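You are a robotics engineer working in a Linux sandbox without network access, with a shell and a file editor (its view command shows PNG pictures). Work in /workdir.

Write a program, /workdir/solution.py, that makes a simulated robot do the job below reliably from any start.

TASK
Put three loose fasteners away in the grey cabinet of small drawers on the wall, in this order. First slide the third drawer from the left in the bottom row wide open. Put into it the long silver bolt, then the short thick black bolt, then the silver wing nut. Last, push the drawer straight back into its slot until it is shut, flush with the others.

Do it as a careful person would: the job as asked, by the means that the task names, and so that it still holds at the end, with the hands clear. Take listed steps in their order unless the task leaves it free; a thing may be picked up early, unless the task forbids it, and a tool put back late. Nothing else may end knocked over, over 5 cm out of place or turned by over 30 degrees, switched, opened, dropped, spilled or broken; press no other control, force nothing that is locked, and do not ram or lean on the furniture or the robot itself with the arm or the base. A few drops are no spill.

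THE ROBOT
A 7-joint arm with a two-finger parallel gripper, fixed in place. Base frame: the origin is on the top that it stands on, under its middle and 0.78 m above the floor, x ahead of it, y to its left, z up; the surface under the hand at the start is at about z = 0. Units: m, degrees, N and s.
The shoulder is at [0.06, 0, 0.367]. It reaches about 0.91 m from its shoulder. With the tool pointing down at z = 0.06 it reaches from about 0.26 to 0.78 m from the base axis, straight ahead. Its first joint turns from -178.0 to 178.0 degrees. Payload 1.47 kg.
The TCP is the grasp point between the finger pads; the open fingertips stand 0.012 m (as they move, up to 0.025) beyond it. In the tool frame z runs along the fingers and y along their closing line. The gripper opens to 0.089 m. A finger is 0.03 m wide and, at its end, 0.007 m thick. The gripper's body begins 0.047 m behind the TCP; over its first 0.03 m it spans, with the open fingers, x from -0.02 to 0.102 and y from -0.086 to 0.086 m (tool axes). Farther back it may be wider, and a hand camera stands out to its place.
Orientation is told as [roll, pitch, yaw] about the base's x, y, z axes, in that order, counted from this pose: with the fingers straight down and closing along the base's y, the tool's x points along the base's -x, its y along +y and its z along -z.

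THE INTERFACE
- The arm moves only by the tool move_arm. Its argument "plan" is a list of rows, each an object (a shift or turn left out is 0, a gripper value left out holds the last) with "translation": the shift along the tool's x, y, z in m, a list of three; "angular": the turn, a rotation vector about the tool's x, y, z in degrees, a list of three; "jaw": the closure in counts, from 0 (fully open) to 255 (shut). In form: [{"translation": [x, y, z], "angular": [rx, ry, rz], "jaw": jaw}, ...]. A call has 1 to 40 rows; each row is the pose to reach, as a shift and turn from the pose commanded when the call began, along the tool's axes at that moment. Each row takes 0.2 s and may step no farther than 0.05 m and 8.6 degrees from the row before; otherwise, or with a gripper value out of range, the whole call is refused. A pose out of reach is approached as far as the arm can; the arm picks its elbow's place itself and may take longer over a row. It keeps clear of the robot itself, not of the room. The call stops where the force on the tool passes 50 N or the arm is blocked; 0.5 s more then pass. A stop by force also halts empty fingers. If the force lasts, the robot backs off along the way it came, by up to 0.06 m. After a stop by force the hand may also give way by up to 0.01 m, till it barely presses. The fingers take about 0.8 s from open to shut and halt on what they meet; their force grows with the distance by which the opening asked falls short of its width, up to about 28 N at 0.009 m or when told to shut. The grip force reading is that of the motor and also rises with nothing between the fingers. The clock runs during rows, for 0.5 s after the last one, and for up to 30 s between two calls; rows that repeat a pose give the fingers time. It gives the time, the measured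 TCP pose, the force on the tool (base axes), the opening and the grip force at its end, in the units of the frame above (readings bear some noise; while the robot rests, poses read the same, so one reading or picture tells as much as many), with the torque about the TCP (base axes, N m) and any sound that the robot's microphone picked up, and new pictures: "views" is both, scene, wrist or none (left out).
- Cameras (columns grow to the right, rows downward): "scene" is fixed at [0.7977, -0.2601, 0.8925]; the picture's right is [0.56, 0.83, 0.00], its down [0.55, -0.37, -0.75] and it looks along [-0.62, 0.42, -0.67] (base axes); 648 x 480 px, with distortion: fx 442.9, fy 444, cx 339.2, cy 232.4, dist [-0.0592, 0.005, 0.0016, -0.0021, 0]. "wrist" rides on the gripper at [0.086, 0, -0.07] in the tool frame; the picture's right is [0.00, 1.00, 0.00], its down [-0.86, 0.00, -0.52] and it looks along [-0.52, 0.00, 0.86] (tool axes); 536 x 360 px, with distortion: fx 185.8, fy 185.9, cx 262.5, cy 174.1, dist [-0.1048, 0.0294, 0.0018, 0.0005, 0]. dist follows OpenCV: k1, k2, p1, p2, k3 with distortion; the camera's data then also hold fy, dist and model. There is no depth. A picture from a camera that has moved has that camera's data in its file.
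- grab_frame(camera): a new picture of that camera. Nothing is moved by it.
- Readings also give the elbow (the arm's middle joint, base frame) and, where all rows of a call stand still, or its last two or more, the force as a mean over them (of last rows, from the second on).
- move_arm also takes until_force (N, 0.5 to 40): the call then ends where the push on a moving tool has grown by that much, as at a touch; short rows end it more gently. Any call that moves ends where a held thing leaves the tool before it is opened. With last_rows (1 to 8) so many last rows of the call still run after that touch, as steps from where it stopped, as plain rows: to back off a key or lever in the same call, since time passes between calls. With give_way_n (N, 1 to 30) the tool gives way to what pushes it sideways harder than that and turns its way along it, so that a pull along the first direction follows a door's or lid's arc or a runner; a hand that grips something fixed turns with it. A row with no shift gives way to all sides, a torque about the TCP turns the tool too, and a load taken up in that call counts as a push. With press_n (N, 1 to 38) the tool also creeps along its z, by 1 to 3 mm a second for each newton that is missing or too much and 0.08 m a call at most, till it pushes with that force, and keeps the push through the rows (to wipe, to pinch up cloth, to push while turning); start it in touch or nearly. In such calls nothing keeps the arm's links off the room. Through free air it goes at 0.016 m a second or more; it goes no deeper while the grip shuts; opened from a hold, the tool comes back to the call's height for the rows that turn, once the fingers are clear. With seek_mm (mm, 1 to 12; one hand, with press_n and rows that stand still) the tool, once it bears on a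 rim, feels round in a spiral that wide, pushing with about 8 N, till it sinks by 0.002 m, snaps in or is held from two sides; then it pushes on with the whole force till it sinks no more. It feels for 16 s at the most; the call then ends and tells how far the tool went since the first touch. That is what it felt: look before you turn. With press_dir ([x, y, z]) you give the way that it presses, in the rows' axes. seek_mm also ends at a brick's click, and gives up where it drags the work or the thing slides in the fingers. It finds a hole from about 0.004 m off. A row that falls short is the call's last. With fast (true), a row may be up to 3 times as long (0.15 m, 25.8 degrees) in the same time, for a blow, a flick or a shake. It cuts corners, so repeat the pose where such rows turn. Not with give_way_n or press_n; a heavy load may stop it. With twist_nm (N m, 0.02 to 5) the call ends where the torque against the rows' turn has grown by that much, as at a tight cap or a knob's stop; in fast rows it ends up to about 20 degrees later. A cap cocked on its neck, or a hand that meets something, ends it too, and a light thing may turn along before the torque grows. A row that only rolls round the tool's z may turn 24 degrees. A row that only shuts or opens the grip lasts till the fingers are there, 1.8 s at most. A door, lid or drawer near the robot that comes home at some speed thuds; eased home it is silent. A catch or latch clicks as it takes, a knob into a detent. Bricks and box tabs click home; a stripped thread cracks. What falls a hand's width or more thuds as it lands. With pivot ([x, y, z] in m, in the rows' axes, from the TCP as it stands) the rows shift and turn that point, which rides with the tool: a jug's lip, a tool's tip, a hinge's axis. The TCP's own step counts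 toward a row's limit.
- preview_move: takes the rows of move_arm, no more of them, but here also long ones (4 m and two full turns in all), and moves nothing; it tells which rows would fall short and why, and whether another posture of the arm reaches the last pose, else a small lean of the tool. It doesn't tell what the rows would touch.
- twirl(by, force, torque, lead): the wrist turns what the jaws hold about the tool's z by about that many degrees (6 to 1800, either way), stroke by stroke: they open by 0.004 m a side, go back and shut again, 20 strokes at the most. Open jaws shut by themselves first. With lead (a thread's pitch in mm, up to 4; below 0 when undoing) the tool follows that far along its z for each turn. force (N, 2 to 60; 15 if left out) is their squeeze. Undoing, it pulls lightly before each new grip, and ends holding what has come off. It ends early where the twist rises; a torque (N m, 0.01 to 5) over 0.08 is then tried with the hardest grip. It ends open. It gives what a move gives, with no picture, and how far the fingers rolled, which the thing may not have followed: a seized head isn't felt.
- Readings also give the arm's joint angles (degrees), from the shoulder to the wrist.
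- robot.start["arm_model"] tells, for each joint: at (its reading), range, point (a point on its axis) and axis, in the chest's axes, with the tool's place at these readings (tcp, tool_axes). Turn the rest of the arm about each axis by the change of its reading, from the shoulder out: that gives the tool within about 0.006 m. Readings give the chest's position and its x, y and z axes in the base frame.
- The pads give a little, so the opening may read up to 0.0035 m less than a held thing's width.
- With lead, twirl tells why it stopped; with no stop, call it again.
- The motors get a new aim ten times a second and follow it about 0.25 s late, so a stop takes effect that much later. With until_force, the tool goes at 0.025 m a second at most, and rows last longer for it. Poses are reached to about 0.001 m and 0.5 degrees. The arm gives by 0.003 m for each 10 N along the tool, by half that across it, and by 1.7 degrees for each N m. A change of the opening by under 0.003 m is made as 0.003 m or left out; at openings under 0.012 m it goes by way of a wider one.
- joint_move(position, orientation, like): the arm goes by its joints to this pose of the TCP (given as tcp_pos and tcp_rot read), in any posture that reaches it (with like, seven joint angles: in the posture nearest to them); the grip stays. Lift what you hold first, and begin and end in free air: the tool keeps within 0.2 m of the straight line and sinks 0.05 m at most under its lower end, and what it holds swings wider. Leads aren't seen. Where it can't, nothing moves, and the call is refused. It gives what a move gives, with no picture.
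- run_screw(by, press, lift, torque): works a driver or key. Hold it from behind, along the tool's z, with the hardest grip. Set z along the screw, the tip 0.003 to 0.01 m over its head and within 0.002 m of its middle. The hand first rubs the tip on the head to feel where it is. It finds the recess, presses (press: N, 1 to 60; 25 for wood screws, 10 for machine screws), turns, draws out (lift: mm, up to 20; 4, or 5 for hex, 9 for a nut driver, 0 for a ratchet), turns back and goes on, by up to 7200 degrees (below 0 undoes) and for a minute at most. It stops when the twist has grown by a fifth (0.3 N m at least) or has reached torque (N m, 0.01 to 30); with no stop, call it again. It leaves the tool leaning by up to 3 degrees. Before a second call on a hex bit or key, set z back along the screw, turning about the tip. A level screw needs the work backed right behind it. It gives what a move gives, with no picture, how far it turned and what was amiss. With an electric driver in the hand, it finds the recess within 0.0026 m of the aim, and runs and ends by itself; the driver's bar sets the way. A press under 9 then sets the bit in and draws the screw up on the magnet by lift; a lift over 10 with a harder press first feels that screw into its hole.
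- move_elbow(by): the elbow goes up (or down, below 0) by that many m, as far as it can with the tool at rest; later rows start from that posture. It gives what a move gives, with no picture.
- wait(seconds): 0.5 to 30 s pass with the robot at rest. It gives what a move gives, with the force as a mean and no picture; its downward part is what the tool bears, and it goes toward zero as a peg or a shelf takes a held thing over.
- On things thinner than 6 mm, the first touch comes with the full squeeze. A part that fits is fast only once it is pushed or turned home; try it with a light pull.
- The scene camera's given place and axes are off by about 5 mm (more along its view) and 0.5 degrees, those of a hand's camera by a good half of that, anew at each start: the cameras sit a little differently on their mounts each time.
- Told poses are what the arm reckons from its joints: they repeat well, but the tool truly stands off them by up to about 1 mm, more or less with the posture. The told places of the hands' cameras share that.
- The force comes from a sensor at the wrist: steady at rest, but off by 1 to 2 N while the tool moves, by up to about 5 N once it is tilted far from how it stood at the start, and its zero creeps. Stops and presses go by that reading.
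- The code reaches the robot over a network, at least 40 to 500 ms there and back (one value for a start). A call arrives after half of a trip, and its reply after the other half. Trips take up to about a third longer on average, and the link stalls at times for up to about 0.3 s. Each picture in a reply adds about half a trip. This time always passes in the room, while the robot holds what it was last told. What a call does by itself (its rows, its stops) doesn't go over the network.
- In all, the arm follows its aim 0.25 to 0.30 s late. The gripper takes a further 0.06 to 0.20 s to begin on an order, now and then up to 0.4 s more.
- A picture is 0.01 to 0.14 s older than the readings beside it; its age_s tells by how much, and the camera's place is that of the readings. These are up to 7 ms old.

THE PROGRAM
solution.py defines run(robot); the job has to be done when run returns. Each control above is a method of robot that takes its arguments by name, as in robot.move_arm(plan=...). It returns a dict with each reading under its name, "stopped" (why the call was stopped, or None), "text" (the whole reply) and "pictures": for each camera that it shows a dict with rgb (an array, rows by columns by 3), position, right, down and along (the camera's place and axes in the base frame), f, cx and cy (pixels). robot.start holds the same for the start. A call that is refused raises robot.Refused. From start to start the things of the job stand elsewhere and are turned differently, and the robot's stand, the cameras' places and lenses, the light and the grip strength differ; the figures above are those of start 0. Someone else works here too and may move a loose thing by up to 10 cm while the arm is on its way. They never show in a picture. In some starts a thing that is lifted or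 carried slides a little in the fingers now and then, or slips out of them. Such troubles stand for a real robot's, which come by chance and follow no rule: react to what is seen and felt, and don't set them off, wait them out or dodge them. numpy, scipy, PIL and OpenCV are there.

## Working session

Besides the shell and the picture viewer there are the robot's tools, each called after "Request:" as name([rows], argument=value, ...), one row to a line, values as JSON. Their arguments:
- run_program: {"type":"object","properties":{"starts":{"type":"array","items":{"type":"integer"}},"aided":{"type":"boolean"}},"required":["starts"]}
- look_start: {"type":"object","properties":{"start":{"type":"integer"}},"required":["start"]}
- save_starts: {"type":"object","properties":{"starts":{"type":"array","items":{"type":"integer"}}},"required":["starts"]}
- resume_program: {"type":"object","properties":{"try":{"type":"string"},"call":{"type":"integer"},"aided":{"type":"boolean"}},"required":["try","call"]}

Start 0 reads:
time_s: 0.0
tcp_pos: [0.268, 0.2862, 0.5909]
tcp_rot: [0.0, 0.0, 0.1]
contact_force: [0.0, 0.0, 0.0]
torque: [0.0, 0.0, 0.0]
width: 0.0889
gripper_force: 0.1
joint angles: [46.0, -15.6, 6.0, 88.5, 1.7, 107.0, -127.8]
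elbow: [0.036, -0.017, 0.6631]
chest position: [0.0001, -0.0001, 0.3672]
chest axes: [[1.0, 0.0, 0.0], [0.0, 1.0, 0.0], [0.0, 0.0, 1.0]]
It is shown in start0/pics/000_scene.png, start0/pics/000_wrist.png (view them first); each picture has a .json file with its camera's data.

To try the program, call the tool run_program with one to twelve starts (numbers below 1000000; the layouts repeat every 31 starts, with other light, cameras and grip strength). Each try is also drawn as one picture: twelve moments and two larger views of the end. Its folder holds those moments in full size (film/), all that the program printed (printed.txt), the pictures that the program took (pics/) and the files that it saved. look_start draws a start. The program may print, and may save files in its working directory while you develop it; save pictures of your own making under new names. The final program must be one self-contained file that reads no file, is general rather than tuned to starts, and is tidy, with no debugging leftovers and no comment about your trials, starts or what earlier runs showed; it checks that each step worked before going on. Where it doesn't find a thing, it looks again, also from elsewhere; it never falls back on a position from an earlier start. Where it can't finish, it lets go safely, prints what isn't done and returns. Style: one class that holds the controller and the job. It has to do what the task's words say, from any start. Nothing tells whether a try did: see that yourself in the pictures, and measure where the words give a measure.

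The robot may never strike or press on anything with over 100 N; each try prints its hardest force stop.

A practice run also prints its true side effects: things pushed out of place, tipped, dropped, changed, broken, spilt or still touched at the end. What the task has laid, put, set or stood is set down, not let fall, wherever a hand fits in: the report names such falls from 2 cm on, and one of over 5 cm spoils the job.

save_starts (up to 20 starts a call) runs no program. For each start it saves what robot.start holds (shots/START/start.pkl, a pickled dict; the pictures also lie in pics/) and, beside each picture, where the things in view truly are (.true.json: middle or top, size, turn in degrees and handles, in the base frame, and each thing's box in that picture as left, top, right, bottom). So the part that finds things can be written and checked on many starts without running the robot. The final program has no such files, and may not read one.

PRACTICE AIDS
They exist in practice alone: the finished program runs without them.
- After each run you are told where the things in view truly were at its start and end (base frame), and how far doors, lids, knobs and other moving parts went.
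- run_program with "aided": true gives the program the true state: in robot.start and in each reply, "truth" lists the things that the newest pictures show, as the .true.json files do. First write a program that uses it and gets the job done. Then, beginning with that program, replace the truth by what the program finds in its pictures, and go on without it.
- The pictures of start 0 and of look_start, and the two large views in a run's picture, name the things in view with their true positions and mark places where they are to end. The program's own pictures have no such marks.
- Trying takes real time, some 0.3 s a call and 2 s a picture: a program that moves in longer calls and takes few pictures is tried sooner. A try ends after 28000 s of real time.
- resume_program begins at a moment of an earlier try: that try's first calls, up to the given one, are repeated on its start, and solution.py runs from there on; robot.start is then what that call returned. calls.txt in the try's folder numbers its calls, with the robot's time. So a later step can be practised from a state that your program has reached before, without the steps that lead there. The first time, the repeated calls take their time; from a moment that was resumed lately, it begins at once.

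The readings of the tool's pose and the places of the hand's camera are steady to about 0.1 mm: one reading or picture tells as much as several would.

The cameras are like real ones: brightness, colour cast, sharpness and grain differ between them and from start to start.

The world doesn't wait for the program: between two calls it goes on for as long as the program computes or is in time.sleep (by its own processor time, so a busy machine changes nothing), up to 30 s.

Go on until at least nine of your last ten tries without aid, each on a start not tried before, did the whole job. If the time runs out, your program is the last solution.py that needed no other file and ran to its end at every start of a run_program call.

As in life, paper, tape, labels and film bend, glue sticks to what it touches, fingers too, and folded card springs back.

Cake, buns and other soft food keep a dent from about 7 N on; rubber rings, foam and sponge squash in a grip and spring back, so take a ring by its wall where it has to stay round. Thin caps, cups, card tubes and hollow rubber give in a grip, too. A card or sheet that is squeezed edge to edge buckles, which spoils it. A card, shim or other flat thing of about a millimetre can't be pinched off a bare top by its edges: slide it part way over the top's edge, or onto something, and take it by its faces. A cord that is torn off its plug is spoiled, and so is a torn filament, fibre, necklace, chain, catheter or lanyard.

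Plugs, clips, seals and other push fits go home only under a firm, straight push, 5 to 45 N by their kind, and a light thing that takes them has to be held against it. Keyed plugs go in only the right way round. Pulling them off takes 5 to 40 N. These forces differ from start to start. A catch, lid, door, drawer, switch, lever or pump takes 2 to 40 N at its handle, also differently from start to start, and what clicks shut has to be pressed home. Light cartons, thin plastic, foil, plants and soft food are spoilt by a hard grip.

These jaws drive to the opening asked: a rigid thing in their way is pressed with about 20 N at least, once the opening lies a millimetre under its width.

```bash
cd /workdir; ls -laR . | head -50; cat start0/pics/*.json; nproc; python3 -c "import cv2, scipy, numpy; print(cv2.__version__, scipy.__version__, numpy.__version__)"; pip list 2>/dev/null
```

```text
.:
total 16
drwxr-xr-x  4 agent agent 4096 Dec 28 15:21 .
drwxr-xr-x 22 root  root  4096 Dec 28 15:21 ..
drwxr-xr-x  2 agent agent 4096 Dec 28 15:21 pics
drwxr-xr-x  3 agent agent 4096 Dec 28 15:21 start0

./pics:
total 8
drwxr-xr-x 2 agent agent 4096 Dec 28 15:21 .
drwxr-xr-x 4 agent agent 4096 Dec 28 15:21 ..

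./start0:
total 12
drwxr-xr-x 3 agent agent 4096 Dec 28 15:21 .
drwxr-xr-x 4 agent agent 4096 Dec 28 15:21 ..
drwxr-xr-x 2 agent agent 4096 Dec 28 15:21 pics

./start0/pics:
total 720
drwxr-xr-x 2 agent agent   4096 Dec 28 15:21 .
drwxr-xr-x 3 agent agent   4096 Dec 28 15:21 ..
-rw-r--r-- 1 agent agent    276 Jan  1  1970 000_scene.json
-rw-r--r-- 1 agent agent 456092 Jan  1  1970 000_scene.png
-rw-r--r-- 1 agent agent    272 Jan  1  1970 000_wrist.json
-rw-r--r-- 1 agent agent 259060 Jan  1  1970 000_wrist.png
{"position": [0.7977, -0.2601, 0.8925], "right": [0.5604, 0.8282, 0.0], "down": [0.5523, -0.3737, -0.7452], "along": [-0.6172, 0.4177, -0.6668], "f": 442.9, "cx": 339.2, "cy": 232.4, "fy": 444.0, "dist": [-0.0592, 0.005, 0.0016, -0.0021, 0], "model": "radial", "age_s": 0.111}{"position": [0.1808, 0.2854, 0.6593], "right": [-0.0012, 1.0, 0.0004], "down": [0.8556, 0.0009, 0.5176], "along": [0.5176, 0.001, -0.8556], "f": 185.8, "cx": 262.5, "cy": 174.1, "fy": 185.9, "dist": [-0.1048, 0.0294, 0.0018, 0.0005, 0], "model": "radial", "age_s": 0.099}2
4.12.0 1.16.1 2.3.5
```

View /workdir/start0/pics/000_scene.png

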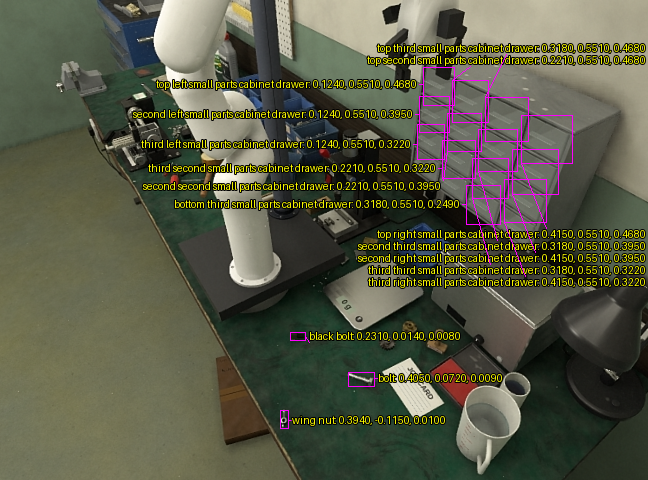

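View /workdir/start0/pics/000_wrist.png

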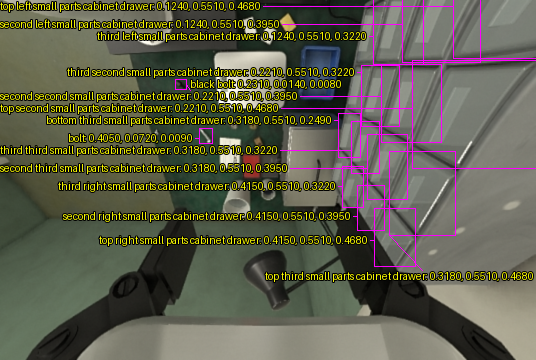

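Request:
save_starts(starts=[0,1,2,3,4,5,6,7,8,9,10,11,12,13,14,15,16,17,18,19])

```text
shots/0: start.pkl, pics/000_scene.true.json, pics/000_wrist.true.json
shots/1: start.pkl, pics/000_scene.true.json, pics/000_wrist.true.json
shots/2: start.pkl, pics/000_scene.true.json, pics/000_wrist.true.json
shots/3: start.pkl, pics/000_scene.true.json, pics/000_wrist.true.json
shots/4: start.pkl, pics/000_scene.true.json, pics/000_wrist.true.json
shots/5: start.pkl, pics/000_scene.true.json, pics/000_wrist.true.json
shots/6: start.pkl, pics/000_scene.true.json, pics/000_wrist.true.json
shots/7: start.pkl, pics/000_scene.true.json, pics/000_wrist.true.json
shots/8: start.pkl, pics/000_scene.true.json, pics/000_wrist.true.json
shots/9: start.pkl, pics/000_scene.true.json, pics/000_wrist.true.json
shots/10: start.pkl, pics/000_scene.true.json, pics/000_wrist.true.json
shots/11: start.pkl, pics/000_scene.true.json, pics/000_wrist.true.json
shots/12: start.pkl, pics/000_scene.true.json, pics/000_wrist.true.json
shots/13: start.pkl, pics/000_scene.true.json, pics/000_wrist.true.json
shots/14: start.pkl, pics/000_scene.true.json, pics/000_wrist.true.json
shots/15: start.pkl, pics/000_scene.true.json, pics/000_wrist.true.json
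shots/16: start.pkl, pics/000_scene.true.json, pics/000_wrist.true.json
shots/17: start.pkl, pics/000_scene.true.json, pics/000_wrist.true.json
shots/18: start.pkl, pics/000_scene.true.json, pics/000_wrist.true.json
shots/19: start.pkl, pics/000_scene.true.json, pics/000_wrist.true.json
```

```bash
cd /workdir; ls -R shots/0; cat shots/0/pics/000_scene.true.json; echo; python3 -c "
import pickle
s=pickle.load(open('shots/0/start.pkl','rb'))
for k,v in s.items():
    if k=='pictures':
        for c,p in v.items(): print(c,{a:(b if a!='rgb' else b.shape) for a,b in p.items()})
    else: print(k,v)
"
```

```text
shots/0:
pics
start.pkl

shots/0/pics:
000_scene.json
000_scene.png
000_scene.true.json
000_wrist.json
000_wrist.png
000_wrist.true.json
{"time_s": 0.0, "things": [{"name": "bottom third small parts cabinet drawer", "centre": [0.318, 0.551, 0.249], "handles": [[0.318, 0.468, 0.264]], "moves": "slides", "axis": [0.0, -1.0, 0.0], "now": 0.0, "shut_open": [0.0, 0.125], "box": [466, 185, 500, 224]}, {"name": "bolt", "centre": [0.405, 0.072, 0.009], "size": [0.058, 0.02, 0.017], "yaw": -149.0, "tilt": 0, "foot_top_z": [0.0, 0.017], "box": [348, 372, 374, 386]}, {"name": "black bolt", "centre": [0.231, 0.014, 0.008], "size": [0.032, 0.019, 0.016], "yaw": 52.0, "tilt": 0, "foot_top_z": [0.0, 0.016], "box": [290, 332, 305, 340]}, {"name": "wing nut", "centre": [0.394, -0.115, 0.01], "size": [0.038, 0.012, 0.019], "yaw": -32.0, "tilt": 0, "foot_top_z": [0.0, 0.019], "box": [280, 410, 288, 428]}, {"name": "top second small parts cabinet drawer", "centre": [0.221, 0.551, 0.468], "handles": [[0.221, 0.468, 0.483]], "moves": "slides", "axis": [0.0, -1.0, 0.0], "now": 0.0, "shut_open": [0.0, 0.125], "box": [452, 80, 488, 122]}, {"name": "top third small parts cabinet drawer", "centre":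 [0.318, 0.551, 0.468], "handles": [[0.318, 0.468, 0.483]], "moves": "slides", "axis": [0.0, -1.0, 0.0], "now": 0.0, "shut_open": [0.0, 0.125], "box": [485, 97, 528, 141]}, {"name": "top left small parts cabinet drawer", "centre": [0.124, 0.551, 0.468], "handles": [[0.124, 0.468, 0.483]], "moves": "slides", "axis": [0.0, -1.0, 0.0], "now": 0.0, "shut_open": [0.0, 0.125], "box": [423, 67, 454, 105]}, {"name": "top right small parts cabinet drawer", "centre": [0.415, 0.551, 0.468], "handles": [[0.415, 0.468, 0.483]], "moves": "slides", "axis": [0.0, -1.0, 0.0], "now": 0.0, "shut_open": [0.0, 0.125], "box": [521, 115, 572, 163]}, {"name": "second second small parts cabinet drawer", "centre": [0.221, 0.551, 0.395], "handles": [[0.221, 0.468, 0.41]], "moves": "slides", "axis": [0.0, -1.0, 0.0], "now": 0.0, "shut_open": [0.0, 0.125], "box": [447, 113, 481, 151]}, {"name": "second third small parts cabinet drawer", "centre": [0.318, 0.551, 0.395], "handles": [[0.318, 0.468, 0.41]], "moves": "slides", "axis": [0.0, -1.0, 0.0], "now": 0.0, "shut_open": [0.0, 0.125], "box": [478, 129, 517, 171]}, {"name": "second left small parts cabinet drawer", "centre": [0.124, 0.551, 0.395], "handles": [[0.124, 0.468, 0.41]], "moves": "slides", "axis": [0.0, -1.0, 0.0], "now": 0.0, "shut_open": [0.0, 0.125], "box": [419, 96, 449, 132]}, {"name": "second right small parts cabinet drawer", "centre": [0.415, 0.551, 0.395], "handles": [[0.415, 0.468, 0.41]], "moves": "slides", "axis": [0.0, -1.0, 0.0], "now": 0.0, "shut_open": [0.0, 0.125], "box": [512, 149, 558, 194]}, {"name": "third second small parts cabinet drawer", "centre": [0.221, 0.551, 0.322], "handles": [[0.221, 0.468, 0.337]], "moves": "slides", "axis": [0.0, -1.0, 0.0], "now": 0.0, "shut_open": [0.0, 0.125], "box": [442, 140, 475, 178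]}, {"name": "third third small parts cabinet drawer", "centre": [0.318, 0.551, 0.322], "handles": [[0.318, 0.468, 0.337]], "moves": "slides", "axis": [0.0, -1.0, 0.0], "now": 0.0, "shut_open": [0.0, 0.125], "box": [472, 158, 508, 198]}, {"name": "third left small parts cabinet drawer", "centre": [0.124, 0.551, 0.322], "handles": [[0.124, 0.468, 0.337]], "moves": "slides", "axis": [0.0, -1.0, 0.0], "now": 0.0, "shut_open": [0.0, 0.125], "box": [417, 124, 444, 159]}, {"name": "third right small parts cabinet drawer", "centre": [0.415, 0.551, 0.322], "handles": [[0.415, 0.468, 0.337]], "moves": "slides", "axis": [0.0, -1.0, 0.0], "now": 0.0, "shut_open": [0.0, 0.125], "box": [504, 179, 546, 222]}]}
stopped None
text time_s: 0.0
tcp_pos: [0.268, 0.2862, 0.5909]
tcp_rot: [0.0, 0.0, 0.1]
contact_force: [0.0, 0.0, 0.0]
torque: [0.0, 0.0, 0.0]
width: 0.0889
gripper_force: 0.1
joint angles: [46.0, -15.6, 6.0, 88.5, 1.7, 107.0, -127.8]
elbow: [0.036, -0.017, 0.6631]
chest position: [0.0001, -0.0001, 0.3672]
chest axes: [[1.0, 0.0, 0.0], [0.0, 1.0, 0.0], [0.0, 0.0, 1.0]]
time_s 0.0
tcp_pos [0.268, 0.2862, 0.5909]
tcp_rot [0.0, 0.0, 0.1]
contact_force [0.0, 0.0, 0.0]
torque [0.0, 0.0, 0.0]
width 0.0889
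gripper_force 0.1
joint angles [46.0, -15.6, 6.0, 88.5, 1.7, 107.0, -127.8]
elbow [0.036, -0.017, 0.6631]
chest position [0.0001, -0.0001, 0.3672]
chest axes [[1.0, 0.0, 0.0], [0.0, 1.0, 0.0], [0.0, 0.0, 1.0]]
scene {'position': array([ 0.7977, -0.2601,  0.8925]), 'right': array([0.5604, 0.8282, 0.    ]), 'down': array([ 0.5523, -0.3737, -0.7452]), 'along': array([-0.6172,  0.4177, -0.6668]), 'f': 442.9, 'cx': 339.2, 'cy': 232.4, 'fy': 444.0, 'dist': array([-0.0592,  0.005 ,  0.0016, -0.0021,  0.    ]), 'model': 'radial', 'age_s': 0.111, 'rgb': (480, 648, 3)}
wrist {'position': array([0.1808, 0.2854, 0.6593]), 'right': array([-1.2e-03,  1.0e+00,  4.0e-04]), 'down': array([0.8556, 0.0009, 0.5176]), 'along': array([ 0.5176,  0.001 , -0.8556]), 'f': 185.8, 'cx': 262.5, 'cy': 174.1, 'fy': 185.9, 'dist': array([-0.1048,  0.0294,  0.0018,  0.0005,  0.    ]), 'model': 'radial', 'age_s': 0.099, 'rgb': (360, 536, 3)}
arm_model {'at': [46.0, -15.58, 5.98, 88.49, 1.69, 106.96, -127.84], 'range': [[-175.0, 175.0], [-116.0, 118.0], [-175.0, 175.0], [-3.0, 181.0], [-175.0, 175.0], [-95.0, 178.0], [-175.0, 175.0]], 'point': [[0.06, 0.0, 0.0], [0.06, 0.0, 0.0], [0.0053, -0.0566, 0.2823], [0.0363, -0.0166, 0.2963], [0.2211, 0.2258, 0.4706], [0.2211, 0.2258, 0.4706], [0.2677, 0.286, 0.3736]], 'axis': [[0.0, 0.0, 1.0], [-0.7193, 0.6947, 0.0], [-0.1866, -0.1932, 0.9632], [-0.7851, 0.6187, -0.028], [0.5854, 0.7561, 0.2925], [-0.7907, 0.6122, 0.0001], [0.0005, 0.0008, -1.0]], 'slides': [False, False, False, False, False, False, False], 'tcp': [0.2678, 0.2861, 0.2238], 'tool_axes': [[-1.0, -0.0016, -0.0005], [-0.0016, 1.0, 0.0008], [0.0005, 0.0008, -1.0]]}
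```

Request:
save_starts(starts=[20,21,22,23,24,25,26,27,28,29,30,31,32,33,34,35,36,37,38,39])

```text
shots/20: start.pkl, pics/000_scene.true.json, pics/000_wrist.true.json
shots/21: start.pkl, pics/000_scene.true.json, pics/000_wrist.true.json
shots/22: start.pkl, pics/000_scene.true.json, pics/000_wrist.true.json
shots/23: start.pkl, pics/000_scene.true.json, pics/000_wrist.true.json
shots/24: start.pkl, pics/000_scene.true.json, pics/000_wrist.true.json
shots/25: start.pkl, pics/000_scene.true.json, pics/000_wrist.true.json
shots/26: start.pkl, pics/000_scene.true.json, pics/000_wrist.true.json
shots/27: start.pkl, pics/000_scene.true.json, pics/000_wrist.true.json
shots/28: start.pkl, pics/000_scene.true.json, pics/000_wrist.true.json
shots/29: start.pkl, pics/000_scene.true.json, pics/000_wrist.true.json
shots/30: start.pkl, pics/000_scene.true.json, pics/000_wrist.true.json
shots/31: start.pkl, pics/000_scene.true.json, pics/000_wrist.true.json
shots/32: start.pkl, pics/000_scene.true.json, pics/000_wrist.true.json
shots/33: start.pkl, pics/000_scene.true.json, pics/000_wrist.true.json
shots/34: start.pkl, pics/000_scene.true.json, pics/000_wrist.true.json
shots/35: start.pkl, pics/000_scene.true.json, pics/000_wrist.true.json
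shots/36: start.pkl, pics/000_scene.true.json, pics/000_wrist.true.json
shots/37: start.pkl, pics/000_scene.true.json, pics/000_wrist.true.json
shots/38: start.pkl, pics/000_scene.true.json, pics/000_wrist.true.json
shots/39: start.pkl, pics/000_scene.true.json, pics/000_wrist.true.json
```

```bash
cd /workdir; cat > summ.py <<'E'
import pickle,json,sys,glob,os
import numpy as np
for i in sorted(int(x) for x in os.listdir('shots')):
    s=pickle.load(open(f'shots/{i}/start.pkl','rb'))
    t={}
    for c in ('scene','wrist'):
        for th in json.load(open(f'shots/{i}/pics/000_{c}.true.json'))['things']: t[th['name']]=th
    d=t.get('bottom third small parts cabinet drawer')
    print(i,s['tcp_pos'],s['tcp_rot'],'cam',s['pictures']['scene']['position'], s['pictures']['scene']['rgb'].shape, s['pictures']['wrist']['rgb'].shape,s['pictures']['wrist']['f'])
    print('    drw',d and (d['centre'],d['handles'],d['axis'],d['shut_open'],d['now']))
    for n in t:
        if 'drawer' not in n: print('    ',n,t[n]['centre'],t[n].get('size'),t[n].get('yaw'),t[n].get('tilt'))
E
python3 summ.py
```

```text
0 [0.268, 0.2862, 0.5909] [0.0, 0.0, 0.1] cam [ 0.7977 -0.2601  0.8925] (480, 648, 3) (360, 536, 3) 185.8
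    drw ([0.318, 0.551, 0.249], [[0.318, 0.468, 0.264]], [0.0, -1.0, 0.0], [0.0, 0.125], 0.0)
     bolt [0.405, 0.072, 0.009] [0.058, 0.02, 0.017] -149.0 0
     black bolt [0.231, 0.014, 0.008] [0.032, 0.019, 0.016] 52.0 0
     wing nut [0.394, -0.115, 0.01] [0.038, 0.012, 0.019] -32.0 0
1 [0.2961, -0.2832, 0.5093] [0.0, 0.0, 0.0] cam [ 0.6479 -0.7524  0.9749] (480, 648, 3) (360, 536, 3) 185.8
    drw ([0.756, 0.094, 0.249], [[0.698, 0.035, 0.264]], [-0.71, -0.71, 0.0], [0.0, 0.125], 0.0)
     bolt [0.294, -0.351, 0.009] [0.058, 0.02, 0.017] -171.0 0
     black bolt [0.467, -0.317, 0.008] [0.032, 0.019, 0.016] 55.0 0
     wing nut [0.514, -0.402, 0.01] [0.038, 0.012, 0.019] -52.0 0
2 [0.4672, 0.2579, 0.5187] [0.0, -0.1, 0.0] cam [ 1.1191 -0.9234  1.1379] (480, 648, 3) (360, 536, 3) 185.8
    drw ([0.418, 0.551, 0.249], [[0.418, 0.468, 0.264]], [0.0, -1.0, 0.0], [0.0, 0.125], 0.0)
     bolt [0.455, 0.001, 0.009] [0.058, 0.02, 0.017] 23.0 0
     black bolt [0.331, 0.01, 0.008] [0.032, 0.019, 0.016] 81.0 0
     wing nut [0.579, 0.055, 0.01] [0.038, 0.012, 0.019] -11.0 0
     bath lid [0.56, 0.442, 0.196] [0.262, 0.168, 0.031] 0.0 0
3 [0.2826, 0.1509, 0.5212] [0.0, 0.0, 0.0] cam [ 1.2628 -1.4333  1.4913] (480, 648, 3) (360, 536, 3) 185.8
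    drw ([0.268, 0.601, 0.249], [[0.268, 0.518, 0.264]], [0.0, -1.0, 0.0], [0.0, 0.125], 0.0)
     bolt [0.224, -0.07, 0.009] [0.058, 0.02, 0.017] -152.0 0
     black bolt [0.481, 0.02, 0.008] [0.032, 0.019, 0.016] 134.0 0
     wing nut [0.633, 0.066, 0.01] [0.038, 0.012, 0.019] 7.0 0
4 [0.4296, 0.1717, 0.5523] [0.0, 0.0, 0.0] cam [ 0.223  -0.8298  0.8669] (480, 648, 3) (360, 536, 3) 185.8
    drw ([0.756, 0.094, 0.249], [[0.698, 0.035, 0.264]], [-0.71, -0.71, 0.0], [0.0, 0.125], 0.0)
     bolt [0.32, -0.375, 0.009] [0.058, 0.02, 0.017] -20.0 0
     black bolt [0.512, -0.528, 0.008] [0.032, 0.019, 0.016] -7.0 0
     wing nut [0.537, -0.384, 0.01] [0.038, 0.012, 0.019] -39.0 0
     drill lever [0.34, 0.135, 0.263] None None None
     drill switch [0.31, 0.169, 0.192] None None None
5 [0.3765, -0.1073, 0.5881] [0.0, 0.0, 0.0] cam [ 0.9868 -0.316   0.783 ] (480, 648, 3) (360, 536, 3) 185.8
    drw ([0.518, 0.601, 0.249], [[0.518, 0.518, 0.264]], [0.0, -1.0, 0.0], [0.0, 0.125], 0.0)
     bolt [0.324, 0.104, 0.009] [0.058, 0.02, 0.017] -116.0 0
     black bolt [0.634, 0.043, 0.008] [0.032, 0.019, 0.016] 31.0 0
     wing nut [0.694, -0.015, 0.01] [0.038, 0.012, 0.019] 49.0 0
6 [-0.1419, 0.4407, 0.4798] [0.0, 0.0, -0.1] cam [0.73   0.8057 0.9892] (480, 648, 3) (360, 536, 3) 185.8
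    drw ([-0.058, 0.792, 0.249], [[0.0, 0.733, 0.264]], [0.71, -0.71, 0.0], [0.0, 0.125], 0.0)
     bolt [0.526, 0.458, 0.009] [0.058, 0.02, 0.017] 63.0 0
     black bolt [0.234, 0.353, 0.008] [0.032, 0.019, 0.016] 28.0 0
     wing nut [0.505, 0.529, 0.01] [0.038, 0.012, 0.019] -102.0 0
     drill lever [-0.099, 0.375, 0.263] None None None
     drill switch [-0.134, 0.346, 0.192] None None None
     drill chuck [-0.156, 0.368, 0.117] None None None
7 [0.3789, -0.1003, 0.5617] [0.0, 0.0, 0.1] cam [-0.1678 -1.3718  1.2354] (480, 648, 3) (360, 536, 3) 185.8
    drw ([0.685, 0.094, 0.249], [[0.627, 0.035, 0.264]], [-0.71, -0.71, 0.0], [0.0, 0.125], 0.0)
     bolt [0.23, -0.221, 0.009] [0.058, 0.02, 0.017] -130.0 0
     black bolt [0.23, -0.335, 0.008] [0.032, 0.019, 0.016] -137.0 0
     wing nut [0.465, -0.493, 0.01] [0.038, 0.012, 0.019] 91.0 0
     drill lever [0.269, 0.135, 0.263] None None None
8 [0.3181, 0.2579, 0.5887] [0.0, 0.0, 0.0] cam [ 0.5389 -0.866   1.005 ] (480, 648, 3) (360, 536, 3) 185.8
    drw ([0.468, 0.601, 0.249], [[0.468, 0.518, 0.264]], [0.0, -1.0, 0.0], [0.0, 0.125], 0.0)
     bolt [0.318, 0.132, 0.009] [0.058, 0.02, 0.017] 158.0 0
     black bolt [0.485, 0.01, 0.008] [0.032, 0.019, 0.016] 58.0 0
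     wing nut [0.696, -0.062, 0.01] [0.038, 0.012, 0.019] 168.0 0
     drill lever [0.145, 0.336, 0.263] None None None
9 [0.3198, 0.0255, 0.6073] [0.1, 0.1, 0.2] cam [ 0.6697 -0.5294  0.8844] (480, 648, 3) (360, 536, 3) 185.8
    drw ([0.519, 0.551, 0.249], [[0.519, 0.468, 0.264]], [0.0, -1.0, 0.0], [0.0, 0.125], 0.0)
     bolt [0.444, 0.048, 0.009] [0.058, 0.02, 0.017] -133.0 0
     black bolt [0.421, -0.058, 0.008] [0.032, 0.019, 0.016] -52.0 0
     wing nut [0.752, -0.099, 0.01] [0.038, 0.012, 0.019] -58.0 0
     drill lever [0.195, 0.286, 0.263] None None None
10 [0.2288, -0.3179, 0.5781] [0.0, 0.0, 0.1] cam [ 0.3484 -0.6066  1.0386] (480, 648, 3) (360, 536, 3) 185.8
    drw ([0.756, 0.094, 0.249], [[0.698, 0.035, 0.264]], [-0.71, -0.71, 0.0], [0.0, 0.125], 0.0)
     bolt [0.327, -0.195, 0.009] [0.058, 0.02, 0.017] -175.0 0
     black bolt [0.262, -0.233, 0.008] [0.032, 0.019, 0.016] -132.0 0
     wing nut [0.303, -0.363, 0.01] [0.038, 0.012, 0.019] -154.0 0
11 [0.169, 0.3361, 0.6091] [0.0, 0.0, 0.0] cam [ 0.6287 -0.3531  0.9016] (480, 648, 3) (360, 536, 3) 185.8
    drw ([0.419, 0.551, 0.249], [[0.419, 0.468, 0.264]], [0.0, -1.0, 0.0], [0.0, 0.125], 0.0)
     bolt [0.342, 0.0, 0.009] [0.058, 0.02, 0.017] -39.0 0
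     black bolt [0.495, 0.106, 0.008] [0.032, 0.019, 0.016] 136.0 0
     wing nut [0.426, -0.058, 0.01] [0.038, 0.012, 0.019] -155.0 0
     drill lever [0.095, 0.286, 0.263] None None None
12 [0.3043, 0.0997, 0.528] [-0.1, 0.2, 0.0] cam [ 0.1899 -0.4301  0.8511] (480, 648, 3) (360, 536, 3) 185.8
    drw ([0.518, 0.601, 0.249], [[0.518, 0.518, 0.264]], [0.0, -1.0, 0.0], [0.0, 0.125], 0.0)
     bolt [0.63, -0.048, 0.009] [0.058, 0.02, 0.017] 24.0 0
     black bolt [0.738, 0.011, 0.008] [0.032, 0.019, 0.016] -17.0 0
     wing nut [0.714, -0.073, 0.01] [0.038, 0.012, 0.019] -22.0 0
     drill lever [0.195, 0.336, 0.263] None None None
     drill switch [0.15, 0.339, 0.192] None None None
13 [0.3373, -0.1459, 0.5232] [0.1, -0.1, -0.1] cam [-1.0097 -1.2953  1.4213] (480, 648, 3) (360, 536, 3) 185.8
    drw ([0.756, 0.094, 0.249], [[0.698, 0.035, 0.264]], [-0.71, -0.71, 0.0], [0.0, 0.125], 0.0)
     bolt [0.262, -0.235, 0.009] [0.058, 0.02, 0.017] 131.0 0
     black bolt [0.256, -0.302, 0.008] [0.032, 0.019, 0.016] 177.0 0
     wing nut [0.354, -0.458, 0.01] [0.038, 0.012, 0.019] 142.0 0
     drill lever [0.34, 0.135, 0.263] None None None
14 [0.2555, -0.2966, 0.5805] [0.0, 0.0, 0.0] cam [-0.082  -1.0047  1.074 ] (480, 648, 3) (360, 536, 3) 185.8
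    drw ([0.792, 0.059, 0.249], [[0.733, 0.0, 0.264]], [-0.71, -0.71, 0.0], [0.0, 0.125], 0.0)
     bolt [0.274, -0.155, 0.009] [0.058, 0.02, 0.017] -15.0 0
     black bolt [0.504, -0.514, 0.008] [0.032, 0.019, 0.016] -52.0 0
     wing nut [0.464, -0.448, 0.01] [0.038, 0.012, 0.019] -107.0 0
15 [0.4386, 0.0289, 0.5734] [0.1, -0.1, 0.1] cam [ 0.7428 -0.418   0.8839] (480, 648, 3) (360, 536, 3) 185.8
    drw ([0.419, 0.601, 0.249], [[0.419, 0.518, 0.264]], [0.0, -1.0, 0.0], [0.0, 0.125], 0.0)
     bolt [0.47, -0.058, 0.009] [0.058, 0.02, 0.017] -31.0 0
     black bolt [0.487, 0.089, 0.008] [0.032, 0.019, 0.016] 167.0 0
     wing nut [0.688, -0.041, 0.01] [0.038, 0.012, 0.019] 34.0 0
16 [0.2855, -0.2211, 0.5035] [0.0, 0.0, 0.1] cam [ 0.1753 -0.7961  0.8795] (480, 648, 3) (360, 536, 3) 185.8
    drw ([0.756, 0.094, 0.249], [[0.698, 0.035, 0.264]], [-0.71, -0.71, 0.0], [0.0, 0.125], 0.0)
     bolt [0.381, -0.476, 0.009] [0.058, 0.02, 0.017] -101.0 0
     black bolt [0.235, -0.336, 0.008] [0.032, 0.019, 0.016] 112.0 0
     wing nut [0.431, -0.234, 0.01] [0.038, 0.012, 0.019] -12.0 0
     drill lever [0.34, 0.135, 0.263] None None None
17 [0.2959, 0.1222, 0.5956] [0.1, 0.0, 0.0] cam [ 0.7833 -0.4718  0.8098] (480, 648, 3) (360, 536, 3) 185.8
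    drw ([0.418, 0.601, 0.249], [[0.418, 0.518, 0.264]], [0.0, -1.0, 0.0], [0.0, 0.125], 0.0)
     bolt [0.35, -0.063, 0.009] [0.058, 0.02, 0.017] -5.0 0
     black bolt [0.656, -0.072, 0.008] [0.032, 0.019, 0.016] -28.0 0
     wing nut [0.638, 0.11, 0.01] [0.038, 0.012, 0.019] 3.0 0
     drill lever [0.095, 0.336, 0.263] None None None
18 [0.2998, 0.1137, 0.5024] [0.0, -0.1, 0.0] cam [ 0.4464 -0.6183  1.0799] (480, 648, 3) (360, 536, 3) 185.8
    drw ([0.615, 0.165, 0.249], [[0.556, 0.106, 0.264]], [-0.71, -0.71, 0.0], [0.0, 0.125], 0.0)
     bolt [0.021, -0.197, 0.009] [0.058, 0.02, 0.017] 148.0 0
     black bolt [0.266, -0.418, 0.008] [0.032, 0.019, 0.016] 8.0 0
     wing nut [0.328, -0.418, 0.01] [0.038, 0.012, 0.019] 118.0 0
     drill lever [0.199, 0.205, 0.263] None None None
     drill switch [0.169, 0.24, 0.192] None None None
19 [0.4608, 0.0406, 0.518] [0.2, 0.0, 0.0] cam [-0.3302 -1.8171  1.4953] (480, 648, 3) (360, 536, 3) 185.8
    drw ([0.685, 0.094, 0.249], [[0.627, 0.035, 0.264]], [-0.71, -0.71, 0.0], [0.0, 0.125], 0.0)
     bolt [0.347, -0.504, 0.009] [0.058, 0.02, 0.017] 58.0 0
     black bolt [0.278, -0.294, 0.008] [0.032, 0.019, 0.016] -19.0 0
     wing nut [0.361, -0.415, 0.01] [0.038, 0.012, 0.019] 125.0 0
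     drill lever [0.269, 0.135, 0.263] None None None
20 [0.4486, -0.0655, 0.5851] [0.1, 0.0, 0.1] cam [1.2795 0.1038 0.7716] (480, 648, 3) (360, 536, 3) 185.8
    drw ([0.368, 0.601, 0.249], [[0.368, 0.518, 0.264]], [0.0, -1.0, 0.0], [0.0, 0.125], 0.0)
     bolt [0.391, 0.039, 0.009] [0.058, 0.02, 0.017] -7.0 0
     black bolt [0.484, -0.06, 0.008] [0.032, 0.019, 0.016] 164.0 0
     wing nut [0.751, -0.011, 0.01] [0.038, 0.012, 0.019] -24.0 0
21 [0.1805, -0.3071, 0.5608] [0.0, 0.0, 0.0] cam [ 0.4864 -0.9387  1.3015] (480, 648, 3) (360, 536, 3) 185.8
    drw ([0.721, 0.129, 0.249], [[0.662, 0.071, 0.264]], [-0.71, -0.71, 0.0], [0.0, 0.125], 0.0)
     bolt [0.487, -0.322, 0.009] [0.058, 0.02, 0.017] 146.0 0
     black bolt [0.516, -0.504, 0.008] [0.032, 0.019, 0.016] -89.0 0
     wing nut [0.585, -0.442, 0.01] [0.038, 0.012, 0.019] 1.0 0
22 [0.3642, 0.1434, 0.5964] [0.1, 0.0, 0.0] cam [ 0.3635 -0.4988  0.8647] (480, 648, 3) (360, 536, 3) 185.8
    drw ([0.519, 0.551, 0.249], [[0.519, 0.468, 0.264]], [0.0, -1.0, 0.0], [0.0, 0.125], 0.0)
     bolt [0.38, -0.017, 0.009] [0.058, 0.02, 0.017] -53.0 0
     black bolt [0.421, -0.082, 0.008] [0.032, 0.019, 0.016] -176.0 0
     wing nut [0.753, -0.005, 0.01] [0.038, 0.012, 0.019] 132.0 0
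     drill lever [0.195, 0.286, 0.263] None None None
23 [0.3198, -0.0199, 0.5221] [0.0, -0.1, 0.0] cam [ 0.9686 -0.3138  0.8001] (480, 648, 3) (360, 536, 3) 185.8
    drw ([0.468, 0.601, 0.249], [[0.468, 0.518, 0.264]], [0.0, -1.0, 0.0], [0.0, 0.125], 0.0)
     bolt [0.503, -0.003, 0.009] [0.058, 0.02, 0.017] 84.0 0
     black bolt [0.363, 0.011, 0.008] [0.032, 0.019, 0.016] -144.0 0
     wing nut [0.579, -0.082, 0.01] [0.038, 0.012, 0.019] 133.0 0
24 [-0.013, -0.4386, 0.5276] [-0.1, 0.1, 0.1] cam [ 0.135  -0.9544  0.8369] (480, 648, 3) (360, 536, 3) 185.8
    drw ([0.601, -0.369, 0.249], [[0.518, -0.369, 0.264]], [-1.0, 0.0, 0.0], [0.0, 0.125], 0.0)
     bolt [0.033, -0.204, 0.009] [0.058, 0.02, 0.017] 59.0 0
     black bolt [0.064, -0.315, 0.008] [0.032, 0.019, 0.016] -4.0 0
     wing nut [0.014, -0.443, 0.01] [0.038, 0.012, 0.019] -35.0 0
25 [0.3816, -0.2835, 0.5248] [-0.1, 0.0, -0.1] cam [-0.0338 -0.7297  0.8121] (480, 648, 3) (360, 536, 3) 185.8
    drw ([0.615, 0.165, 0.249], [[0.556, 0.106, 0.264]], [-0.71, -0.71, 0.0], [0.0, 0.125], 0.0)
     bolt [0.218, -0.246, 0.009] [0.058, 0.02, 0.017] 140.0 0
     black bolt [0.172, -0.163, 0.008] [0.032, 0.019, 0.016] -144.0 0
     wing nut [0.324, -0.437, 0.01] [0.038, 0.012, 0.019] -46.0 0
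26 [0.2214, -0.3232, 0.6081] [0.0, 0.0, 0.1] cam [-0.4856 -0.6122  0.934 ] (480, 648, 3) (360, 536, 3) 185.8
    drw ([0.685, 0.094, 0.249], [[0.627, 0.035, 0.264]], [-0.71, -0.71, 0.0], [0.0, 0.125], 0.0)
     bolt [0.282, -0.264, 0.009] [0.058, 0.02, 0.017] -19.0 0
     black bolt [0.494, -0.374, 0.008] [0.032, 0.019, 0.016] -151.0 0
     wing nut [0.529, -0.482, 0.01] [0.038, 0.012, 0.019] -94.0 0
27 [0.319, -0.0283, 0.5485] [0.0, 0.0, 0.0] cam [ 0.5386 -0.5008  0.8204] (480, 648, 3) (360, 536, 3) 185.8
    drw ([0.518, 0.551, 0.249], [[0.518, 0.468, 0.264]], [0.0, -1.0, 0.0], [0.0, 0.125], 0.0)
     bolt [0.529, 0.069, 0.009] [0.058, 0.02, 0.017] -64.0 0
     black bolt [0.595, 0.059, 0.008] [0.032, 0.019, 0.016] -89.0 0
     wing nut [0.606, -0.055, 0.01] [0.038, 0.012, 0.019] -75.0 0
     drill lever [0.195, 0.286, 0.263] None None None
28 [0.3557, -0.1641, 0.5872] [0.0, 0.0, -0.1] cam [ 0.2477 -2.037   1.3495] (480, 648, 3) (360, 536, 3) 185.8
    drw ([0.721, 0.059, 0.249], [[0.662, 0.0, 0.264]], [-0.71, -0.71, 0.0], [0.0, 0.125], 0.0)
     bolt [0.236, -0.278, 0.009] [0.058, 0.02, 0.017] -114.0 0
     black bolt [0.506, -0.503, 0.008] [0.032, 0.019, 0.016] -170.0 0
     drill lever [0.305, 0.099, 0.263] None None None
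29 [0.1977, -0.3701, 0.5326] [0.0, 0.0, 0.0] cam [ 0.4139 -0.841   1.3541] (480, 648, 3) (360, 536, 3) 185.8
    drw ([0.685, 0.165, 0.249], [[0.627, 0.106, 0.264]], [-0.71, -0.71, 0.0], [0.0, 0.125], 0.0)
     bolt [0.192, -0.275, 0.009] [0.058, 0.02, 0.017] 25.0 0
     black bolt [0.427, -0.401, 0.008] [0.032, 0.019, 0.016] 123.0 0
     wing nut [0.337, -0.433, 0.01] [0.038, 0.012, 0.019] 73.0 0
30 [0.3718, -0.122, 0.6059] [-0.1, 0.0, 0.0] cam [-0.1691 -1.1223  1.2339] (480, 648, 3) (360, 536, 3) 185.8
    drw ([0.468, 0.551, 0.249], [[0.468, 0.468, 0.264]], [0.0, -1.0, 0.0], [0.0, 0.125], 0.0)
     bolt [0.288, -0.058, 0.009] [0.058, 0.02, 0.017] 111.0 0
     black bolt [0.801, -0.042, 0.008] [0.032, 0.019, 0.016] 5.0 0
     wing nut [0.65, -0.044, 0.01] [0.038, 0.012, 0.019] 117.0 0
31 [0.3336, 0.2849, 0.5758] [0.0, 0.0, -0.1] cam [ 0.7111 -0.221   0.986 ] (480, 648, 3) (360, 536, 3) 185.8
    drw ([0.318, 0.551, 0.249], [[0.318, 0.468, 0.264]], [0.0, -1.0, 0.0], [0.0, 0.125], 0.0)
     bolt [0.405, 0.072, 0.009] [0.058, 0.02, 0.017] -149.0 0
     black bolt [0.231, 0.014, 0.008] [0.032, 0.019, 0.016] 52.0 0
     wing nut [0.394, -0.115, 0.01] [0.038, 0.012, 0.019] -32.0 0
32 [0.39, 0.0352, 0.5736] [0.0, 0.0, 0.0] cam [ 0.6506 -0.733   0.992 ] (480, 648, 3) (360, 536, 3) 185.8
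    drw ([0.756, 0.094, 0.249], [[0.698, 0.035, 0.264]], [-0.71, -0.71, 0.0], [0.0, 0.125], 0.0)
     bolt [0.294, -0.351, 0.009] [0.058, 0.02, 0.017] -171.0 0
     black bolt [0.467, -0.317, 0.008] [0.032, 0.019, 0.016] 55.0 0
     wing nut [0.514, -0.402, 0.01] [0.038, 0.012, 0.019] -52.0 0
     drill lever [0.34, 0.135, 0.263] None None None
     drill switch [0.31, 0.169, 0.192] None None None
33 [0.3452, 0.2925, 0.5061] [0.0, 0.0, -0.1] cam [ 0.5107 -0.4301  0.8191] (480, 648, 3) (360, 536, 3) 185.8
    drw ([0.418, 0.551, 0.249], [[0.418, 0.468, 0.264]], [0.0, -1.0, 0.0], [0.0, 0.125], 0.0)
     bolt [0.455, 0.001, 0.009] [0.058, 0.02, 0.017] 23.0 0
     black bolt [0.331, 0.01, 0.008] [0.032, 0.019, 0.016] 81.0 0
     wing nut [0.579, 0.055, 0.01] [0.038, 0.012, 0.019] -11.0 0
34 [0.2829, 0.3098, 0.5145] [-0.1, 0.0, -0.1] cam [ 0.5003 -1.1946  1.2959] (480, 648, 3) (360, 536, 3) 185.8
    drw ([0.268, 0.601, 0.249], [[0.268, 0.518, 0.264]], [0.0, -1.0, 0.0], [0.0, 0.125], 0.0)
     bolt [0.224, -0.07, 0.009] [0.058, 0.02, 0.017] -152.0 0
     black bolt [0.481, 0.02, 0.008] [0.032, 0.019, 0.016] 134.0 0
     wing nut [0.633, 0.066, 0.01] [0.038, 0.012, 0.019] 7.0 0
35 [0.3882, -0.0528, 0.5315] [0.3, 0.0, 0.1] cam [-0.0265 -0.4238  0.9955] (480, 648, 3) (360, 536, 3) 185.8
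    drw ([0.756, 0.094, 0.249], [[0.698, 0.035, 0.264]], [-0.71, -0.71, 0.0], [0.0, 0.125], 0.0)
     bolt [0.32, -0.375, 0.009] [0.058, 0.02, 0.017] -20.0 0
     black bolt [0.512, -0.528, 0.008] [0.032, 0.019, 0.016] -7.0 0
     wing nut [0.537, -0.384, 0.01] [0.038, 0.012, 0.019] -39.0 0
     drill lever [0.34, 0.135, 0.263] None None None
     drill switch [0.31, 0.169, 0.192] None None None
36 [0.3614, 0.3207, 0.5072] [0.0, 0.0, 0.0] cam [ 0.3422 -0.3657  1.0147] (480, 648, 3) (360, 536, 3) 185.8
    drw ([0.518, 0.601, 0.249], [[0.518, 0.518, 0.264]], [0.0, -1.0, 0.0], [0.0, 0.125], 0.0)
     bolt [0.324, 0.104, 0.009] [0.058, 0.02, 0.017] -116.0 0
     black bolt [0.634, 0.043, 0.008] [0.032, 0.019, 0.016] 31.0 0
     wing nut [0.694, -0.015, 0.01] [0.038, 0.012, 0.019] 49.0 0
     drill lever [0.195, 0.336, 0.263] None None None
     drill switch [0.15, 0.339, 0.192] None None None
37 [0.2965, 0.2832, 0.6049] [0.0, 0.0, -0.1] cam [0.8762 0.652  0.9019] (480, 648, 3) (360, 536, 3) 185.8
    drw ([-0.058, 0.792, 0.249], [[0.001, 0.733, 0.264]], [0.71, -0.71, 0.0], [0.0, 0.125], 0.0)
     bolt [0.526, 0.458, 0.009] [0.058, 0.02, 0.017] 63.0 0
     black bolt [0.234, 0.353, 0.008] [0.032, 0.019, 0.016] 28.0 0
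     wing nut [0.505, 0.529, 0.01] [0.038, 0.012, 0.019] -102.0 0
38 [0.3654, -0.3013, 0.5647] [0.0, -0.1, 0.1] cam [-0.0794 -1.4347  1.2014] (480, 648, 3) (360, 536, 3) 185.8
    drw ([0.685, 0.094, 0.249], [[0.627, 0.035, 0.264]], [-0.71, -0.71, 0.0], [0.0, 0.125], 0.0)
     bolt [0.23, -0.221, 0.009] [0.058, 0.02, 0.017] -130.0 0
     black bolt [0.23, -0.335, 0.008] [0.032, 0.019, 0.016] -137.0 0
     wing nut [0.465, -0.493, 0.01] [0.038, 0.012, 0.019] 91.0 0
39 [0.1348, 0.3678, 0.5833] [0.0, 0.0, 0.0] cam [ 0.5776 -0.5415  0.847 ] (480, 648, 3) (360, 536, 3) 185.8
    drw ([0.468, 0.601, 0.249], [[0.468, 0.518, 0.264]], [0.0, -1.0, 0.0], [0.0, 0.125], 0.0)
     bolt [0.318, 0.132, 0.009] [0.058, 0.02, 0.017] 158.0 0
     black bolt [0.485, 0.01, 0.008] [0.032, 0.019, 0.016] 58.0 0
     wing nut [0.696, -0.062, 0.01] [0.038, 0.012, 0.019] 168.0 0
     drill lever [0.145, 0.336, 0.263] None None None
     drill switch [0.1, 0.339, 0.192] None None None
     drill quill [0.1, 0.37, 0.168] None None None
```

```bash
cd /workdir; mkdir -p v; cat > mont.py <<'E'
import pickle,sys,cv2,numpy as np
def mont(ims,cols):
    h=max(i.shape[0] for i in ims);w=max(i.shape[1] for i in ims)
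    rows=(len(ims)+cols-1)//cols
    M=np.zeros((rows*h,cols*w,3),np.uint8)
    for k,i in enumerate(ims):
        M[k//cols*h:k//cols*h+i.shape[0],k%cols*w:k%cols*w+i.shape[1]]=i
    return M
if __name__=='__main__':
  for g in range(4):
    ims=[]
    for i in range(g*9,g*9+9):
        s=pickle.load(open(f'shots/{i}/start.pkl','rb'))
        im=s['pictures']['scene']['rgb'][:,:,::-1].copy()
        cv2.putText(im,str(i),(5,25),0,0.8,(0,255,255),2)
        ims.append(im)
    cv2.imwrite(f'v/scene{g}.png',mont(ims,3))
    ims=[]
    for i in range(g*9,g*9+9):
        s=pickle.load(open(f'shots/{i}/start.pkl','rb'))
        im=s['pictures']['wrist']['rgb'][:,:,::-1].copy()
        cv2.putText(im,str(i),(5,25),0,0.8,(0,255,255),2)
        ims.append(im)
    cv2.imwrite(f'v/wrist{g}.png',mont(ims,3))
E
python3 mont.py
```

```text
(no output)
```

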